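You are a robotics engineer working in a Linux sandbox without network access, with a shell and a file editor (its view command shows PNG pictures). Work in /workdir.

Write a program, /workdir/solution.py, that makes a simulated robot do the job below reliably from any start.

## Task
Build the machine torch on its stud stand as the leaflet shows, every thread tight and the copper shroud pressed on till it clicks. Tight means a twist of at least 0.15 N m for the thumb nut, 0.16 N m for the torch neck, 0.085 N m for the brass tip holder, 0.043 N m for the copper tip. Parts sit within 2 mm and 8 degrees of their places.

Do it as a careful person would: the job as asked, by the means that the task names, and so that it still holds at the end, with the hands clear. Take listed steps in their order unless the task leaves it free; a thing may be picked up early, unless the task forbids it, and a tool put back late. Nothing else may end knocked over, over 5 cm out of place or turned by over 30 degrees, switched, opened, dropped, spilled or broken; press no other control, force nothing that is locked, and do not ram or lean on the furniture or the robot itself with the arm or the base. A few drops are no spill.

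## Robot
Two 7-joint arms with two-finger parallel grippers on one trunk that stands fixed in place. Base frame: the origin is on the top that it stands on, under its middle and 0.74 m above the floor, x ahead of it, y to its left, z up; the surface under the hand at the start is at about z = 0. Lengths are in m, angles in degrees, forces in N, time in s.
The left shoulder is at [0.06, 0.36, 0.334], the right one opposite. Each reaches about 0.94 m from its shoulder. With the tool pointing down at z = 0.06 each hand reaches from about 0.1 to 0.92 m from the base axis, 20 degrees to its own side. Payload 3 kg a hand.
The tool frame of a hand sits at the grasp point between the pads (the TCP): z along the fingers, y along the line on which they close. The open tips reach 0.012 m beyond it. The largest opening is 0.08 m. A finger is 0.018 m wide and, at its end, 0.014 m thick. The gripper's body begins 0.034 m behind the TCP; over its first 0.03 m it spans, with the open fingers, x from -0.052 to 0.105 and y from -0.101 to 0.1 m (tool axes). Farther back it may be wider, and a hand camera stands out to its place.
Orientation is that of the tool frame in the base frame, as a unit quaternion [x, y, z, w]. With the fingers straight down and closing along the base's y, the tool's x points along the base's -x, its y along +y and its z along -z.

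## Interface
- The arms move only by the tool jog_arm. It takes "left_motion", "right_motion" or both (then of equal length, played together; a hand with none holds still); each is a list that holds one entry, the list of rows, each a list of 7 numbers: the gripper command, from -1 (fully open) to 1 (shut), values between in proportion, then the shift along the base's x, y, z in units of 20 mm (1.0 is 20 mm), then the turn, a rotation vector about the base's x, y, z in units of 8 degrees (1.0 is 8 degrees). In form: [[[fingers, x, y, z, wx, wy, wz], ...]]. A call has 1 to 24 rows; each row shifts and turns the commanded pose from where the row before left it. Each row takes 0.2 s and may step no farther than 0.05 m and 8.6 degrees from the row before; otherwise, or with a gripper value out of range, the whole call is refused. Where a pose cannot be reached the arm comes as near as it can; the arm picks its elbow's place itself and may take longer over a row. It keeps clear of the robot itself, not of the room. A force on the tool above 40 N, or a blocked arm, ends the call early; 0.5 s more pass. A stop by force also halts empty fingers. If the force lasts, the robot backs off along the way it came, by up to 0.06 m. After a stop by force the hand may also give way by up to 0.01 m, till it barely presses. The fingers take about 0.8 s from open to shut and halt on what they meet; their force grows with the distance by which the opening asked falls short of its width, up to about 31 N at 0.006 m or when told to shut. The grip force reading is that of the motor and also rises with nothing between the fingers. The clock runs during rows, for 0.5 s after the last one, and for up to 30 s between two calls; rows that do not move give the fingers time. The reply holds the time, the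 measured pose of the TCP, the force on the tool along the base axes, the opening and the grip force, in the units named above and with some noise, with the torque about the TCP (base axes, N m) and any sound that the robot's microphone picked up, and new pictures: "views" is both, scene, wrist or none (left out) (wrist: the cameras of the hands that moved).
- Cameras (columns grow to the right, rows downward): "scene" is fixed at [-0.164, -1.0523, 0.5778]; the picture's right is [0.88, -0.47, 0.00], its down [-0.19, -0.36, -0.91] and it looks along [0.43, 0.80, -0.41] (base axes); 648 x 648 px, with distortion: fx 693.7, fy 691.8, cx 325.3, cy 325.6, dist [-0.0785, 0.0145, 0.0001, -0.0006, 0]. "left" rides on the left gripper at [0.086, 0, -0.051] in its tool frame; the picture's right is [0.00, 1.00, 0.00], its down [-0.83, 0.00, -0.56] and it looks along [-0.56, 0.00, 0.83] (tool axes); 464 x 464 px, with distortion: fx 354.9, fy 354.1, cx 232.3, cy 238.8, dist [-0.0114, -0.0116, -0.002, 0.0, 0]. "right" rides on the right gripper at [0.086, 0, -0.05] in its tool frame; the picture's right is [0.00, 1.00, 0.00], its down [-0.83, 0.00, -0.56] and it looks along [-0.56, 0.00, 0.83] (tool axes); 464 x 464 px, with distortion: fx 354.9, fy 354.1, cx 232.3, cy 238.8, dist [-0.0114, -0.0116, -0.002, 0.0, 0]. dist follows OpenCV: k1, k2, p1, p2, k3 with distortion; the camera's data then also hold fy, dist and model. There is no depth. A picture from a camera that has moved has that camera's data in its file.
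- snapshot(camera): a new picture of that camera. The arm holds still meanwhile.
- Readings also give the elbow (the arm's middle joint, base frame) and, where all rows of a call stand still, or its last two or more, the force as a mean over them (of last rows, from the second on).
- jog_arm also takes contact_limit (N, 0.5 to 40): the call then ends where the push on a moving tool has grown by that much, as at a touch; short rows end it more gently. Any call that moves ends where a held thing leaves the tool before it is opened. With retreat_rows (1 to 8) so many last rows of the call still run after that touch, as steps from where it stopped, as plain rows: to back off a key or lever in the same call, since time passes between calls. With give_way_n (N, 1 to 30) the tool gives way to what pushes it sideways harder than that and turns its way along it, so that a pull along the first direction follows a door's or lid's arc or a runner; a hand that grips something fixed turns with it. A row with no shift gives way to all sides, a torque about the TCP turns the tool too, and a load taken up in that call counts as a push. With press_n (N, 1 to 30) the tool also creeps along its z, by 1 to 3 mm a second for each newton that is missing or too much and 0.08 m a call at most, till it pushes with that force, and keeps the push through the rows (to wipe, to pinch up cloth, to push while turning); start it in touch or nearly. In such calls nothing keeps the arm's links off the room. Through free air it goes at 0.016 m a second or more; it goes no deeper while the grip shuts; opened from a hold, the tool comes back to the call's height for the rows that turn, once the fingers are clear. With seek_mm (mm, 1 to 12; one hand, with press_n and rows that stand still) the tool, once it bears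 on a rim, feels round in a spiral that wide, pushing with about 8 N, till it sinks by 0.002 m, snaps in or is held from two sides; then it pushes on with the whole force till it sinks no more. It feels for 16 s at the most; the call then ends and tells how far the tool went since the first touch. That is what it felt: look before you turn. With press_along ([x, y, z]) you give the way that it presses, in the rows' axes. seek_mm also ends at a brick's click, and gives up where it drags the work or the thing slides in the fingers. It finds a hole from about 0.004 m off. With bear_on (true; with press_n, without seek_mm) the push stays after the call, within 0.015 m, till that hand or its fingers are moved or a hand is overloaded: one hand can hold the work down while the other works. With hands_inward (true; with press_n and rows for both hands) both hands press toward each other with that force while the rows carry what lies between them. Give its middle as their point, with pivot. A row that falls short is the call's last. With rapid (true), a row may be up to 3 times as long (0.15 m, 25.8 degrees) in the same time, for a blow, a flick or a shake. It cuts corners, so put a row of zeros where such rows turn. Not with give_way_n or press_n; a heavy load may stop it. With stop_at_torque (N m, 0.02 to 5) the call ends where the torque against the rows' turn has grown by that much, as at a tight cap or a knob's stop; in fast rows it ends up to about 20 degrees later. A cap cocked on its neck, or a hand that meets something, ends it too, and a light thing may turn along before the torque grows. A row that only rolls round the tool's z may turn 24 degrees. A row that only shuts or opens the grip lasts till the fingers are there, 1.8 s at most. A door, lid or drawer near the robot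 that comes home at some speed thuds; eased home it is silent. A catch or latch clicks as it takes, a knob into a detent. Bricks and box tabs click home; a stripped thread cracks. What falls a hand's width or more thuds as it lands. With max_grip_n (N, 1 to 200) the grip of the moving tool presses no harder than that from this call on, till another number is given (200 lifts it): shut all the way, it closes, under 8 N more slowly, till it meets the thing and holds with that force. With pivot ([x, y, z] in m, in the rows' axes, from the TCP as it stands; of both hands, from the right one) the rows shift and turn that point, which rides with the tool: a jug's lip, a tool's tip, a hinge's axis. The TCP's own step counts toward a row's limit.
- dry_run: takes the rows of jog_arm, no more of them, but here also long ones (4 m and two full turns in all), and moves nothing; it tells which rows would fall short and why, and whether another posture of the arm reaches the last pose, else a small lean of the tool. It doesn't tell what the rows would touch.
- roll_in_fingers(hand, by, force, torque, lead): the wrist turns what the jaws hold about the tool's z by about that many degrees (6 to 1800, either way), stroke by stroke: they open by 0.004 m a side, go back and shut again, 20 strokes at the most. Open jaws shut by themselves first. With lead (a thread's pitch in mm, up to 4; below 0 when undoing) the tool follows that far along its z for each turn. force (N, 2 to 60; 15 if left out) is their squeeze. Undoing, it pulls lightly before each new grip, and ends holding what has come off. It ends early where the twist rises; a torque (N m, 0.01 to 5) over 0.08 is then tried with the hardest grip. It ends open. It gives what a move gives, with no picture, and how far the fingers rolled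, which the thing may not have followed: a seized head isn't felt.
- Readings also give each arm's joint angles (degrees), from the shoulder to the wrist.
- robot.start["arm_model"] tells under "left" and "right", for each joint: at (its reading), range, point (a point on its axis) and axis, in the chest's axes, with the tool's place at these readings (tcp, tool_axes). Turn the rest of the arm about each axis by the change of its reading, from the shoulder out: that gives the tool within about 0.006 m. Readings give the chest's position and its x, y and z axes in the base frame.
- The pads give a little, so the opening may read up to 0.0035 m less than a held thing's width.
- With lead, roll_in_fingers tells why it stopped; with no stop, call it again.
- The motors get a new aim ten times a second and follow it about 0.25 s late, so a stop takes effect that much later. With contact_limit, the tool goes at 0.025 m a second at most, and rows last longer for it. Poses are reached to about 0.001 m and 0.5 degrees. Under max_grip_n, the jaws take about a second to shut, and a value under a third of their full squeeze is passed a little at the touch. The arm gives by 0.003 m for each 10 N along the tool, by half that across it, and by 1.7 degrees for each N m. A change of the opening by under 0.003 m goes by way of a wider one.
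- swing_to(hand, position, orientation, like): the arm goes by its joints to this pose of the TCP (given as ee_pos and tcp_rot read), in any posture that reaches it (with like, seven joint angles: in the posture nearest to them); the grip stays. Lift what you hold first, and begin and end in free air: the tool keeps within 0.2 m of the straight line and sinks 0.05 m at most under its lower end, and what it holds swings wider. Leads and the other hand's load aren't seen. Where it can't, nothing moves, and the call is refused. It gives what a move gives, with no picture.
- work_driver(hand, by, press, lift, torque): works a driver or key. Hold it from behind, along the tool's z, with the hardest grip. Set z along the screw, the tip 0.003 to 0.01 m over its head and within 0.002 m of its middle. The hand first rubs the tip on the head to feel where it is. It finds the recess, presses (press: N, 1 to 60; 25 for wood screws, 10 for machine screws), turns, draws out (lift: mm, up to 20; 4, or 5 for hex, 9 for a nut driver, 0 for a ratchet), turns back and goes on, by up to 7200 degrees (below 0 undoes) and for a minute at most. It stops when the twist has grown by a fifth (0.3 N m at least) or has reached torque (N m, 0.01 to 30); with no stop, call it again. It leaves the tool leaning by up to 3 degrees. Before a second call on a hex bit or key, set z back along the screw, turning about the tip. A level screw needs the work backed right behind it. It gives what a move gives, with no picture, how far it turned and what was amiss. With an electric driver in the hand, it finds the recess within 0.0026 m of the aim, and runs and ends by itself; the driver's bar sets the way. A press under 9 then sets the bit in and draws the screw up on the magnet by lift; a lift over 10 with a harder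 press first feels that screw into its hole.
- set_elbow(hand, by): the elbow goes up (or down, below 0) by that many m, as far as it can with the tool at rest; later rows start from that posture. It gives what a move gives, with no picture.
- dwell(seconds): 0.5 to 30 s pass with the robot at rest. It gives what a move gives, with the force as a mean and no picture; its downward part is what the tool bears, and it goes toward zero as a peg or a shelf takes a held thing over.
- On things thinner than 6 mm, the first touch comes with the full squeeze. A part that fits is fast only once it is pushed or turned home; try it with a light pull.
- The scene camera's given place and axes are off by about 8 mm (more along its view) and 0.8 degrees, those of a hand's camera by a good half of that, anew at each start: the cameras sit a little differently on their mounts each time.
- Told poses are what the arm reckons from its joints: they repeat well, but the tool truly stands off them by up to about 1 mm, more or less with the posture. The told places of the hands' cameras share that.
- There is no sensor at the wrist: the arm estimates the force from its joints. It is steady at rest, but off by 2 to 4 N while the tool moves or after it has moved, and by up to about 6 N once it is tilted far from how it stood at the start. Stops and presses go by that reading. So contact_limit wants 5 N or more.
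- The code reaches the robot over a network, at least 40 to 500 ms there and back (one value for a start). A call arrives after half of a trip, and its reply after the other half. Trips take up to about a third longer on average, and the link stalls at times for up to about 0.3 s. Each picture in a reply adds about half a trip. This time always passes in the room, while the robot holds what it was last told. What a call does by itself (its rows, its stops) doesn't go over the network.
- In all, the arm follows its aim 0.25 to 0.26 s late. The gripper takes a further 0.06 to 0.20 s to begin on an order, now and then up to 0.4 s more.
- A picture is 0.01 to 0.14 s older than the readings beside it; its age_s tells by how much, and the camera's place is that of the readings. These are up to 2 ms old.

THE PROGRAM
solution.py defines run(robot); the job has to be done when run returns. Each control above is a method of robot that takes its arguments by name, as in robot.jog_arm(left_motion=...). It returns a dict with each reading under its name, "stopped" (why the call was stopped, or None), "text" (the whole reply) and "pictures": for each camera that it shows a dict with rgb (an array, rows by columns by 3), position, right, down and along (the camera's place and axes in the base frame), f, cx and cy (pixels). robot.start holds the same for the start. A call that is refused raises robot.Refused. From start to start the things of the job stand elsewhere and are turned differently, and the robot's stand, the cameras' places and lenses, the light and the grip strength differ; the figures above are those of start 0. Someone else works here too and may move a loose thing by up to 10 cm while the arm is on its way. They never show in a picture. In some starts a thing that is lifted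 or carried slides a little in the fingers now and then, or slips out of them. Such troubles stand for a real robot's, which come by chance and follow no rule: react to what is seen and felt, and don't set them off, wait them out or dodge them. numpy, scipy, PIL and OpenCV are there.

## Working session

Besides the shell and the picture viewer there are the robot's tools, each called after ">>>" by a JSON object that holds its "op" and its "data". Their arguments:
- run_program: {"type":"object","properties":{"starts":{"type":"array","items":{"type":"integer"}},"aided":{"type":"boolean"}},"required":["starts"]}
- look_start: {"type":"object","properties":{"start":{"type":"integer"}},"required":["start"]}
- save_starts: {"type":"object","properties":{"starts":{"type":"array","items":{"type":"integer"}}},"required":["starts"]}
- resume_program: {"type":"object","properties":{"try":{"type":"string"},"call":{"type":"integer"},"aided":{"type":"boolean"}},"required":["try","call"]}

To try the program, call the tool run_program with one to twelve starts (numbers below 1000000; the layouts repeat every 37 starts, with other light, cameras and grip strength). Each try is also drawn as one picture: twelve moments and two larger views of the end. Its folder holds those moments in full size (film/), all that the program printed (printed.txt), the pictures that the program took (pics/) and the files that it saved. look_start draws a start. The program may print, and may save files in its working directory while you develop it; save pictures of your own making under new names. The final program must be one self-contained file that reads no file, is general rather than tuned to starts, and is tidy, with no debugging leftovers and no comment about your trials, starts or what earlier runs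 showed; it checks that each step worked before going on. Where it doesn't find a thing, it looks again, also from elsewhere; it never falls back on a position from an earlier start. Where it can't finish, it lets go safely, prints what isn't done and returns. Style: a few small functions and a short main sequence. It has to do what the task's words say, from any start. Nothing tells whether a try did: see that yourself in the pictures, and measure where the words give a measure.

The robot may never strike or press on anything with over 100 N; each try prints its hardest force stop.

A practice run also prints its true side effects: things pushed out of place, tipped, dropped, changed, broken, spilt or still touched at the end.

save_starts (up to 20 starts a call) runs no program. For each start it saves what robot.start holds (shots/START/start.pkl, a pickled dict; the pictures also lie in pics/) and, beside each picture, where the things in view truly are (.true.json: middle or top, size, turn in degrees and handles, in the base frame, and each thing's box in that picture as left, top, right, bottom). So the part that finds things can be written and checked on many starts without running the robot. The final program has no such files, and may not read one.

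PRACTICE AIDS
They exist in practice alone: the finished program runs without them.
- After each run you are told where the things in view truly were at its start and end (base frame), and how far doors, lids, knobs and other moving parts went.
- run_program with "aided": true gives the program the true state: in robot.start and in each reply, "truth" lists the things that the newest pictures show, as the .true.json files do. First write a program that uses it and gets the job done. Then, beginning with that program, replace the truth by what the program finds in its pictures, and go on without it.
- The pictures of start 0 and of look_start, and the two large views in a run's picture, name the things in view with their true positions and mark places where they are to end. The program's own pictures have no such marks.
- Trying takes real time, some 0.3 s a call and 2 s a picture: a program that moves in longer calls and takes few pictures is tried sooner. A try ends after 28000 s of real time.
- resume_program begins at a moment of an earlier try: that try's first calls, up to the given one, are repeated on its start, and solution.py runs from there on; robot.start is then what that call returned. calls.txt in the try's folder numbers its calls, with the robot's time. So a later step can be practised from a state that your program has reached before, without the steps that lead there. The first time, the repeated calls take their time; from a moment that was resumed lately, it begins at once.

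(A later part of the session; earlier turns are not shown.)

View /tmp/a.png

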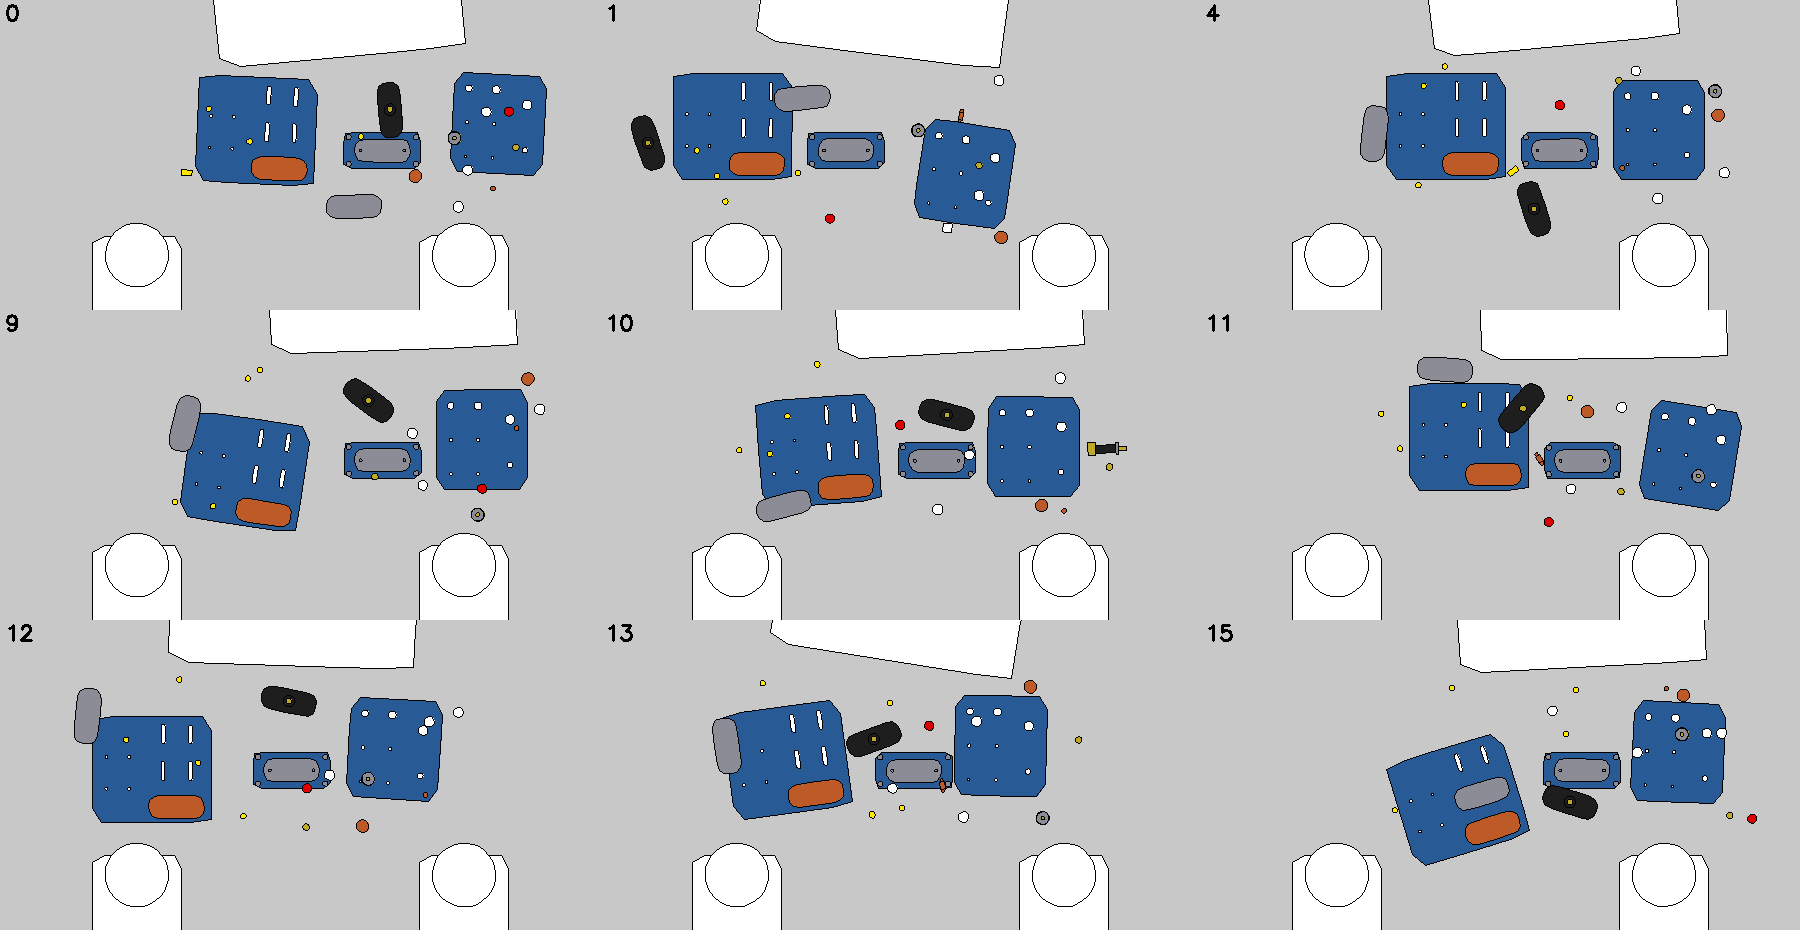

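```bash
cd /workdir && cat dev/e9.py | cut -c1-260; grep -v "^#" runs/022_start24/log.txt | cut -c1-200 | head -50
```

```text
def run(robot):
    robot=Logged(robot,671); cell,ex=restore(robot,'019_start24',671); L,R=cell.arms; boards(cell)
    L.set_fingers(0.03); R.set_fingers(0.03); out=[]
    for arm in (L,R):
        note(arm.other.travel(np.array([-150,5,0,120,0,60,-45.])))
        for b,z,tilt,up,yaw in ((0,.02,0,0,0),(0,.02,25,0,0),(0,.03,33,0,0),(0,.065,50,0,0),(0,.02,40,1,0),(0,.02,25,0,35),(45,.02,25,0,0),(70,.02,25,0,0),(-30,.02,25,0,0),(0,.02,0,0,50)):
            Rz=turn(UP,b+yaw); ori=Rz@frame([0,0,0],turn([0,1,0],tilt)@-UP,[-1 if up else 1,0,0])[:3,:3]
            T=pose(R.foot+heading(b)*0.185+(z+0.04)*UP,ori)
            i,Q=arm.chain.postures(T[None]); ok=False
            c=arm.effort(Q)-np.minimum(arm.robot_gap(Q),0.04)*100 if len(Q) else []
            for k in np.argsort(c)[:3]:
                if arm.travel(Q[k]): ok=True; break
            if not ok: note('no go',arm.side,b,z,tilt,up,yaw,len(Q)); continue
            T=arm.T; g=1-arm.opening/0.04
            rows=[[g,0,0,-2,0,0,0]]+[[g,*(-heading(b)*0.2).tolist(),0,0,0]]*23
            r=robot.dry_run(**{arm.side+'_motion':[rows]}); import re
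            m=re.search(r'\(row (\d+): ([^;]*)',r['text']); n=int(m.group(1)) if m else 25
            G=shifted(T,-0.04*UP-heading(b)*0.004*(n-1.5))
            trail,good=arm.follow(arm.q[None],G[None],12); q=trail[0,-1]
            P,rr=arm.body(q,arm.opening,G); Po,ro=R.body(R.q if arm is L else q,0.03)
            D=np.linalg.norm(P[0,16:,None]-Po[0][None,:9],axis=-1)-rr[16:,None]-ro[:9]
            note('PROBE',arm.side,b,z,tilt,up,yaw,'row',n,m and m.group(2),'r',round(np.linalg.norm((G[:2,3]-R.foot[:2]))*1000),'gap',round(D.min()*1000),np.add(np.unravel_index(D.argmin(),D.shape),(16,0)),q.round(),good,r['text'][-70:] if m else '')
            out.append((arm.side,G,q,R.q,m and m.group(2)))
    import pickle; pickle.dump(out,open('probes.pkl','wb'))
True
PROBE left 0 0.02 0 0 0 row 10 the arm would meet the robot's body r 151 gap 18 [116   0] [ 56.  64.  32.  73. -37.  52. -85.] [ True] 4 m and 0.0 degrees; no clear posture reaches the last pose from 
PROBE left 0 0.02 25 0 0 row 16 the arm would meet the robot's body r 127 gap 19 [116   0] [  71.   63.    5.   67.   22.   60. -119.] [ True] 4 m and 0.0 degrees; no clear posture reaches the last po
PROBE left 0 0.03 33 0 0 row 18 the arm would meet the robot's body r 119 gap 23 [116   0] [  70.   64.    5.   64.   29.   66. -123.] [ True] 4 m and 0.0 degrees; no clear posture reaches the last po
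PROBE left 0 0.065 50 0 0 row 1 the arm is stretched r 188 gap 94 [55  0] [  55.   83.   30.   33.   15.   90. -118.] [False] 2 m and 0.0 degrees; no clear posture reaches the last pose from here)
PROBE left 0 0.02 40 1 0 row 12 the arm would meet the robot's body r 143 gap 22 [120   2] [70. 71. -1. 53. 39. 76. 53.] [ True] 4 m and 0.0 degrees; no clear posture reaches the last pose from here)
PROBE left 0 0.02 25 0 35 row 15 the arm would meet the robot's body r 130 gap 19 [114   0] [ 49.  62.  33.  85.  -8.  33. -73.] [ True] 4 m and 0.0 degrees; no clear posture reaches the last pose fro
PROBE left 45 0.02 25 0 0 row 15 the arm would meet the robot's body r 130 gap 22 [116   0] [  75.   42.    7.  111.   50.   20. -102.] [ True] 4 m and 0.0 degrees; no clear posture reaches the last p
PROBE left 70 0.02 25 0 0 row 15 the arm would meet the robot's body r 131 gap 22 [116   0] [ 63.  41.  21. 126.   5.  -7. -38.] [ True] 4 m and 0.0 degrees; no clear posture reaches the last pose fro
no go left -30 0.02 25 0 0 0
PROBE left 0 0.02 0 0 50 row 4 the arm would meet the robot's body r 174 gap 21 [72  0] [ 55.  65.  31.  72. -36.  53. -37.] [ True] 4 m and 0.0 degrees; no clear posture reaches the last pose from he
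True
no go right 0 0.02 0 0 0 0
no go right 0 0.02 25 0 0 0
PROBE right 0 0.03 33 0 0 row 13 joint 4, 7 at its end (1 is at the shoulder) r 139 gap 41 [116   0] [ -15.    5.   13.  172.   -4.   30. -178.] [False] 5 m and 0.0 degrees; no clear posture reaches t
PROBE right 0 0.065 50 0 0 row 19 the arm would meet the robot's body r 115 gap 22 [29  0] [ -14.    5.   13.  171.   -2.   54. -179.] [ True] 4 m and 0.0 degrees; no clear posture reaches the last po
PROBE right 0 0.02 40 1 0 row 13 the arm would meet the robot's body r 139 gap 18 [120   2] [ -0.  13.   0. 171.  -0.  36.  -0.] [ True] 4 m and 0.0 degrees; no clear posture reaches the last pose fro
no go right 0 0.02 25 0 35 0
no go right 45 0.02 25 0 0 0
no go right 70 0.02 25 0 0 0
no go right -30 0.02 25 0 0 0
no go right 0 0.02 0 0 50 0
```

```bash
cd /workdir; ls; ls dev src; wc -l src/*.py dev/*.py; cat mk.sh; cat dev/ed.py; cat dev/fk.sh
```

```text
dev
known
mk.sh
pics
runs
shots
solution.py
src
src_old1
src_old2
start0
dev:
at.py
cols.py
cons.py
cover.py
crops.py
data.py
dbg.py
dbg2.py
dims.py
dims2.py
e1.py
e2.py
e3.py
e4.py
e5.py
e6.py
e7.py
e8.py
e9.py
ed.py
fake.py
fk.sh
harness.py
lg.sh
lib0.py
load.py
main.py
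mont.py
off.py
parts.py
replay.py
sh.py
tf.sh
tfind.py
truth.py
viz.py
why.py
x.py

src:
a_geom.py
b_shapes.py
c_vision.py
d_arm.py
e_eyes.py
f_plan.py
g_work.py
h_build.py
    93 src/a_geom.py
   250 src/b_shapes.py
   385 src/c_vision.py
   394 src/d_arm.py
   210 src/e_eyes.py
   236 src/f_plan.py
   224 src/g_work.py
   289 src/h_build.py
     9 dev/at.py
    21 dev/cols.py
    15 dev/cons.py
    18 dev/cover.py
    10 dev/crops.py
    21 dev/data.py
    21 dev/dbg.py
    12 dev/dbg2.py
    56 dev/dims.py
    51 dev/dims2.py
    16 dev/e1.py
    24 dev/e2.py
    51 dev/e3.py
    95 dev/e4.py
    18 dev/e5.py
    28 dev/e6.py
     5 dev/e7.py
    31 dev/e8.py
    24 dev/e9.py
     7 dev/ed.py
    76 dev/fake.py
    45 dev/harness.py
    71 dev/lib0.py
    21 dev/load.py
    22 dev/main.py
    10 dev/mont.py
    17 dev/off.py
    16 dev/parts.py
    40 dev/replay.py
    14 dev/sh.py
    22 dev/tfind.py
     9 dev/truth.py
    21 dev/viz.py
    33 dev/why.py
   126 dev/x.py
  3157 total
#!/bin/bash
cd /workdir; cat src/*.py dev/harness.py "$@" > solution.py; python3 -m py_compile solution.py && rm -rf __pycache__
def sub(f,a,b):
    f='/workdir/src/'+[x for x in __import__('os').listdir('/workdir/src') if x.startswith(f)][0] if len(f)==1 else f
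    s=open(f).read(); assert s.count(a)==1,(f,a,s.count(a)); open(f,'w').write(s.replace(a,b))
def put(f,start,end,new):
    "replaces from start up to (not including) end"
    f='/workdir/src/'+[x for x in __import__('os').listdir('/workdir/src') if x.startswith(f)][0]
    s=open(f).read(); assert s.count(start)==1,(f,start,s.count(start)); i=s.index(start); j=s.index(end,i+1) if end else len(s); open(f,'w').write(s[:i]+new+s[j:])
#!/bin/bash
cd /workdir; ./mk.sh; export OMP_NUM_THREADS=1
python3 dev/fake.py $1 > /tmp/f1 2>&1 & python3 dev/fake.py $2 > /tmp/f2 2>&1; wait; cat /tmp/f1 /tmp/f2 | cut -c1-${3:-420}
```

```bash
cd /workdir; cat src/a_geom.py src/b_shapes.py
```

```text
"""Builds the machine torch on its stud stand, by the leaflet's twelve steps."""
import math
from dataclasses import dataclass, replace
from functools import cached_property, lru_cache

import cv2
import numpy as np
from scipy.optimize import least_squares
from scipy.spatial.transform import Rotation

X, Y, UP = np.eye(3)
MM = 0.001


class Failed(Exception):
    """The job cannot go on."""


class Mishap(Exception):
    """Something went wrong that another try may put right."""


# ------------------------------------------------------------------ geometry

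def unit(v):
    v = np.asarray(v, float)
    return v / np.maximum(np.linalg.norm(v, axis=-1, keepdims=True), 1e-12)


def turn(axis, degrees):
    """Rotation matrices, for one angle or many."""
    return Rotation.from_rotvec(unit(axis) * np.asarray(degrees, float)[..., None], degrees=True).as_matrix()


def turn_of(R):
    """The rotation vector of R, in degrees."""
    return Rotation.from_matrix(R).as_rotvec(degrees=True)


def angle(a, b):
    return math.degrees(math.acos(np.clip(unit(a) @ unit(b), -1, 1)))


def shortest_turn(a, b):
    axis = np.cross(a, b)
    if np.linalg.norm(axis) < 1e-9:
        axis = np.cross(a, [0.3, 0.5, 0.8])
    return turn(axis, angle(a, b))


def heading(degrees):
    return np.array([math.cos(math.radians(degrees)), math.sin(math.radians(degrees)), 0.0])


def pose(p=(0, 0, 0), R=np.eye(3)):
    """Poses as 4 by 4 matrices, one or many."""
    T = np.zeros(np.broadcast_shapes(np.shape(p)[:-1], np.shape(R)[:-2]) + (4, 4))
    T[..., :3, :3], T[..., :3, 3], T[..., 3, 3] = R, p, 1
    return T


def frame(p, z, x):
    """The pose at p with the given z axis and its x axis as near to x as can be."""
    z = unit(z)
    y = unit(np.cross(z, x))
    return pose(p, np.column_stack([np.cross(y, z), y, z]))


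def inv(T):
    return np.linalg.inv(T)


def apply(T, points):
    return np.asarray(points) @ np.swapaxes(T[..., :3, :3], -1, -2) + (T[:3, 3] if T.ndim == 2 else T[:, None, :3, 3])


def shifted(T, by):
    return pose(T[..., :3, 3] + by, T[..., :3, :3])


def nudged(T, step):
    """T shifted by step[:3] and turned about its own origin by step[3:] (radians)."""
    return pose(T[:3, 3] + step[:3], cv2.Rodrigues(np.asarray(step[3:], float))[0] @ T[:3, :3])


def apart(A, B):
    """Distance and angle between two poses."""
    return np.linalg.norm(A[:3, 3] - B[:3, 3]), np.linalg.norm(turn_of(A[:3, :3] @ B[:3, :3].T))


def grid(*axes):
    """All combinations of the values, one to a row."""
    return np.stack(np.meshgrid(*axes, indexing="ij"), -1).reshape(-1, len(axes))

# ------------------------------------------------------------------ shapes

COLOURS = {   # least and greatest hue (degrees), saturation and lightness, with the table top as white
    "blue": ((-135, 0.15, 0.4), (-105, 9, 9)), "red": ((10, 0.28, 0.4), (38, 9, 9)),
    "copper": ((36, 0.12, 0.4), (60, 0.6, 9)), "brass": ((62, 0.1, 0.4), (92, 0.48, 9)),
    "yellow": ((62, 0.3, 0.4), (88, 9, 9)), "steel": ((-140, 0.017, 0.62), (-80, 0.2, 9)),
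    "white": ((-180, 0, 0.72), (180, 0.12, 9)), "black": ((-180, 0, 0), (180, 0.13, 0.68))}
BIT = {colour: 1 << i for i, colour in enumerate(COLOURS)}
GREYS = BIT["steel"] | BIT["white"] | BIT["black"]
KIN = {"blue": BIT["blue"], "red": BIT["red"] | BIT["copper"] | GREYS, "copper": BIT["copper"] | BIT["red"] | GREYS,
       "brass": BIT["brass"] | BIT["yellow"] | GREYS, "yellow": BIT["brass"] | BIT["yellow"] | GREYS}
OUTLOOKS = np.array([[math.cos(2.39996 * i) * math.sqrt(1 - z * z), math.sin(2.39996 * i) * math.sqrt(1 - z * z), z]
                     for i, z in enumerate(np.linspace(-1, 1, 150))])   # directions spread over the sphere


@dataclass(frozen=True)
class Solid:
    """A prism or cone along z. Its outline is a rounded rectangle (a circle where a = b = 0) or a hexagon."""
    colour: str
    z0: float
    z1: float
    r0: float
    r1: float
    a: float = 0.0
    b: float = 0.0
    x: float = 0.0
    y: float = 0.0
    hexagon: bool = False

    def distance(self, P):
        u, v = np.abs(P[..., 0] - self.x), np.abs(P[..., 1] - self.y)
        if self.hexagon:
            across = np.maximum(v, 0.5 * v + 0.866 * u)
        else:
            across = np.hypot(np.maximum(u - self.a, 0), np.maximum(v - self.b, 0))
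        t = np.clip((P[..., 2] - self.z0) / (self.z1 - self.z0), 0, 1)
        side = across - self.r0 - t * (self.r1 - self.r0)
        end = np.maximum(self.z0 - P[..., 2], P[..., 2] - self.z1)
        return np.hypot(np.maximum(side, 0), np.maximum(end, 0)) + np.minimum(np.maximum(side, end), 0)

    def outermost(self, normals, z):
        """The points of the side, at heights z, that lie farthest along the level normals."""
        r = self.r0 + (z - self.z0) / (self.z1 - self.z0) * (self.r1 - self.r0)
        if self.hexagon:
            corner = np.round(np.arctan2(normals[:, 1], normals[:, 0]) / (np.pi / 3)) * np.pi / 3
            normals = np.column_stack([np.cos(corner), np.sin(corner)]) / 0.866
        xy = normals * np.reshape(r, (-1, 1)) + np.sign(normals) * [self.a, self.b] + [self.x, self.y]
        return np.column_stack([xy, np.broadcast_to(z, len(xy))])

    def outline(self, z, step):
        """Evenly spaced points round the side at height z, and the tangents there."""
        turns = (np.arange(181) + 0.5) * np.pi / 90
        corners = self.outermost(np.column_stack([np.cos(turns), np.sin(turns)]), z)
        along = np.r_[0, np.cumsum(np.linalg.norm(np.diff(corners, axis=0), axis=1) + 1e-12)]
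        count = max(10, round(along[-1] / step))
        s = (np.arange(count) + 0.5) / count * along[-1]
        here, ahead = (np.column_stack([np.interp(s + d, along, c) for c in corners.T]) for d in (0, 1e-5))
        return here, unit(ahead - here)

    @cached_property
    def corners(self):
        return np.vstack([self.outline(z, (self.a + self.b + self.r0) / 5)[0] for z in (self.z0, self.z1)])

    def flanks(self, eye, step):
        """Points and tangents of the two lines along which the side turns away from the eye."""
        z = self.z0 + (self.z1 - self.z0) * np.linspace(0, 1, 2 * max(1, round((self.z1 - self.z0) / step)) + 1)[1::2]
        turns = (np.arange(180) + 0.5) * np.pi / 90
        normals = np.column_stack([np.cos(turns), np.sin(turns)])
        slope = (self.r0 - self.r1) / (self.z1 - self.z0)
        to_eye = eye - self.outermost(normals, self.z0)
        facing = (to_eye[:, :2] * normals).sum(1) + slope * to_eye[:, 2] > 0
        rims = normals[facing != np.roll(facing, 1)]
        ends = [self.outermost(rims, height) for height in (self.z0, self.z1)]
        return self.outermost(np.repeat(rims, len(z), 0), np.tile(z, len(rims))), np.repeat(unit(ends[1] - ends[0]), len(z), 0)


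def rod(colour, z0, z1, d0, d1=None, x=0, y=0, hexagon=False):
    return Solid(colour, *(v * MM for v in (z0, z1, d0 / 2, (d1 or d0) / 2, 0, 0, x, y)), hexagon)


def slab(colour, z0, z1, length, width, r, x=0, y=0):
    return Solid(colour, *(v * MM for v in (z0, z1, r, r, length / 2 - r, width / 2 - r, x, y)))


def hole(z, d, x=0, y=0):
    """The mouth of a hole in a level face."""
    return rod("black", z, z + 1, d, x=x, y=y)


class Shape:
    """Solids and hole mouths, with sample points on their edges and faces."""

    def __init__(self, solids, holes=()):
        self.solids, self.holes = solids, holes
        self.height = max(s.z1 for s in solids)
        self.radius = max(math.hypot(abs(s.x) + s.a, abs(s.y) + s.b) + max(s.r0, s.r1) for s in solids)
        self.width = 2 * max(min(s.a, s.b) + s.r0 for s in solids)
        self.round = all(s.a == s.x == s.y == 0 and not s.hexagon for s in solids)
        self.middle, self.size = self.height / 2 * UP, math.hypot(self.radius, self.height / 2)
        self.corners = np.vstack([s.corners for s in solids])
        self.step = max(2 * MM, self.radius / 20, self.height / 28)
        levels = [(s, z, r) for s in solids for z, r in ((s.z0, s.r0), (s.z1, s.r1))]
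        keys = [(s.x, s.y, s.a, s.colour, z, r) for s, z, r in levels]
        lines = [s.outline(z, self.step) for (s, z, _), key in zip(levels, keys) if keys.count(key) == 1]
        lines += [h.outline(h.z0, min(self.step, 1.6 * MM)) for h in holes]
        self.edges, self.tangents = (np.vstack(part) for part in zip(*lines))
        faces = [(self.face_points(s), s.colour) for s in solids]
        self.skin = np.vstack([points for points, _ in faces])
        self.colours = np.array([BIT[colour] for points, colour in faces for _ in points], np.uint8)
        self.normals = unit(np.column_stack([self.distance(self.skin + e) - self.distance(self.skin - e) for e in 1e-4 * np.eye(3)]))
        self.hues = int(np.bitwise_or.reduce(self.colours)) & ~GREYS

    def face_points(self, s):
        step = 1.6 * self.step
        heights = np.linspace(s.z0, s.z1, 2 * max(1, round((s.z1 - s.z0) / step)) + 1)[1::2]
        points = [s.outline(z, step)[0] for z in heights]
        for z, r in ((s.z0, s.r0), (s.z1, s.r1)):
            for inset in np.arange(1.3 * MM, min(r + s.b, r + s.a), step):
                inner = max(r - inset, 0.5 * MM)
                less = inset - (r - inner)
                points.append(replace(s, r0=inner, r1=inner, a=max(s.a - less, 0), b=max(s.b - less, 0)).outline(z, step)[0])
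        points = np.vstack(points)
        covers = [other for other in self.solids if other is not s] + [replace(h, z0=h.z0 - MM) for h in self.holes]
        return points[np.all([c.distance(points) > 0.5 * MM for c in covers] + [np.ones(len(points))], axis=0)]

    def distance(self, P):
        return np.min([s.distance(P) for s in self.solids], axis=0)

    def hides(self, points, eye):
        """Which of its own points the shape hides from the eye."""
        depths = np.array([0.8, 2, 4, 6.5, 10, 14, 19, 25, 32, 40, 52])[:, None, None] * MM
        return (self.distance(points + depths * unit(eye - points)) < -0.12 * MM).any(0)

    def seen_from(self, eye):
        """The edge points with their tangents, and the face points with their colours, that the eye sees."""
        lines = [(self.edges, self.tangents)] + [s.flanks(eye, self.step) for s in self.solids]
        edges, tangents = (np.vstack(part) for part in zip(*lines))
        facing = np.flatnonzero((unit(eye - self.skin) * self.normals).sum(1) > 0.45)
        shown = ~self.hides(np.vstack([edges, self.skin[facing]]), eye)
        a, b = shown[:len(edges)], facing[shown[len(edges):]]
        return edges[a], tangents[a], self.skin[b], self.colours[b]

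    def halo(self, eye):
        """Points just outside the outline that the eye sees."""
        outward = turn(eye - self.middle, np.arange(16) * 22.5) @ unit(np.cross(eye - self.middle, [0.3, 0.5, 0.8]))
        return self.edges[(outward @ self.edges.T).argmax(1)] + 3 * MM * outward

    @lru_cache(maxsize=None)
    def outlook(self, index):
        """A few points seen from that direction, about the middle (edges, their ends, faces, halo), and colours."""
        eye = self.middle + 0.4 * OUTLOOKS[index]
        edges, tangents, skin, colours = self.seen_from(eye)
        a, b = (np.linspace(0, len(points) - 1, count).astype(int) for points, count in ((edges, 48), (skin, 32)))
        points = np.vstack([edges[a], edges[a] + MM * tangents[a], skin[b], self.halo(eye)]) - self.middle
        return points.astype(np.float32), colours[b]


@dataclass(eq=False)
class Thing:
    kind: str
    T: np.ndarray
    score: float = 0.0

    @property
    def shape(self):
        return SHAPES[self.kind]

    @property
    def axis(self):
        return self.T[:3, 2]

    @property
    def middle(self):
        return self.at(self.shape.height / 2)

    def at(self, z, x=0.0, y=0.0):
        return apply(self.T, [x, y, z])

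    @property
    def box(self):
        """Its least and greatest x, y and z."""
        corners = apply(self.T, self.shape.corners)
        return corners.min(0), corners.max(0)

    def distance(self, P, within=0.05):
        """How far the points are from it, up to the given bound."""
        result, (low, high) = np.full(P.shape[:-1], within), self.box
        near = np.all([np.abs(P[..., i] - (low[i] + high[i]) / 2) < (high[i] - low[i]) / 2 + within for i in range(3)], axis=0)
        if near.any():
            result[near] = np.minimum(within, self.shape.distance(apply(inv(self.T), P[near])))
        return result


STUDS = (-48.15, 48.15)
POCKETS = [(x, y) for x in (-19, 19) for y in (-11.55, 11.55)]


def plate(colour, z0, z1):
    return slab(colour, z0, z1, 122.3, 50.2, 20.4)


def stud_holes(z):
    return [hole(z, 6.4, x) for x in STUDS]


def tube(colour, height, outside, bore):
    return Shape([rod(colour, 0, height, outside)], [hole(0, bore), hole(height, bore)])


def board(length, width, pegs, ribs=()):
    return Shape([slab("blue", 0, 11.8, length, width, 7)] + [rod("white", 11.8, 22, d, x=x, y=y) for x, y, d in pegs]
                 + [slab("white", 11.8, top, 8, 41, 0.5, x, y) for x, y, top in ribs])


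SHAPES = {   # lengths in mm
    "plate board": board(261, 234, [(x, y, 6) for x in (-100.7, -50.7) for y in (-42.9, 27)],
                         [(x, y, top) for x in (24, 84) for y, top in ((77.5, 25), (-2.7, 19), (-82.8, 19))]),
    "neck board": board(201, 219, [(-69, 74.5, 14), (-9, 74.5, 17), (61, 44.7, 20.5), (-69, -0.5, 7), (-9, -0.5, 7),
                                   (-69, -75.5, 5), (-9, -75.5, 5.5), (61, -55.2, 11.5)]),
    "stand": Shape([slab("blue", 0, 8, 169.2, 79.2, 9), plate("steel", 8, 21.7)]
                   + [rod("steel", 21.7, 84.7, 5.9, x=x) for x in STUDS]
                   + [rod("steel", 8, 11, 11, x=x, y=y) for x in (-74.3, 74.3) for y in (-29.2, 29.2)]),
    "insulating plate": Shape([plate("copper", 0, 7.8)], stud_holes(0) + stud_holes(7.8)),
    "neck plate": Shape([plate("black", 12, 21.6), rod("black", 21.6, 25.5, 25), rod("brass", 25.5, 37.5, 11.6)]
                        + [rod("black", 0, 12, 14, x=x) for x in STUDS], stud_holes(0) + stud_holes(21.6)),
    "spring housing": Shape([plate("steel", 0, 16)],
                            stud_holes(0) + stud_holes(16) + [hole(16, 12.6, x, y) for x, y in POCKETS]),
    "copper shroud": Shape([rod("copper", 0, 37.9, 27.1), rod("copper", 37.9, 58.1, 27.1, 19.7)],
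                           [hole(0, 23), hole(58.1, 14.9)]),
    "torch neck": Shape([rod("brass", 0, 16.5, 28.6), rod("black", 16.5, 61.4, 17.4), rod("steel", 61.4, 67.6, 27.1),
                         rod("brass", 67.6, 83.9, 7.7)], [hole(0, 12.5)]),
    "insulator ring": tube("red", 8.1, 19.7, 8.4),
    "die spring": tube("yellow", 23, 11.4, 7.5),
    "copper tip": Shape([rod("copper", 0, 6.7, 5.6), rod("copper", 6.7, 22.1, 9.9), rod("copper", 22.1, 28.9, 9.9, 5.6)]),
    "brass tip holder": Shape([rod("brass", 0, 24, 12.9, hexagon=True)], [hole(0, 8.2), hole(24, 6)]),
    "thumb nut": Shape([rod("white", 0, 4.8, 13.7), rod("white", 4.8, 14.1, 21.9)], [hole(0, 6.3), hole(14.1, 6.3)]),
    "gas diffuser": tube("white", 19.5, 20.7, 15.2),
    "robot's foot": Shape([slab("white", 0, 22, 196, 196, 8, x=-56), rod("white", 0, 100, 140)]),
    "leaflet": Shape([slab("white", 0, 150, 300, 540, 2)]),
    "clutter": Shape([slab("white", 0, 110, 700, 1600, 2)]),
    "leaflet's strip": Shape([slab("white", 0, 290, 300, 1200, 2)]),
}
FIXTURES = ("plate board", "neck board", "stand")
PLATES = ("insulating plate", "neck plate", "spring housing")
LONG_PARTS = ("copper shroud", "torch neck")
SMALL_PARTS = ("insulator ring", "die spring", "copper tip", "brass tip holder", "thumb nut", "gas diffuser")
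PARTS = PLATES + LONG_PARTS + SMALL_PARTS
TWO_ENDED = ("insulator ring", "die spring", "gas diffuser")   # these go in either way up
COUNTS = {"die spring": 4, "thumb nut": 2}
```

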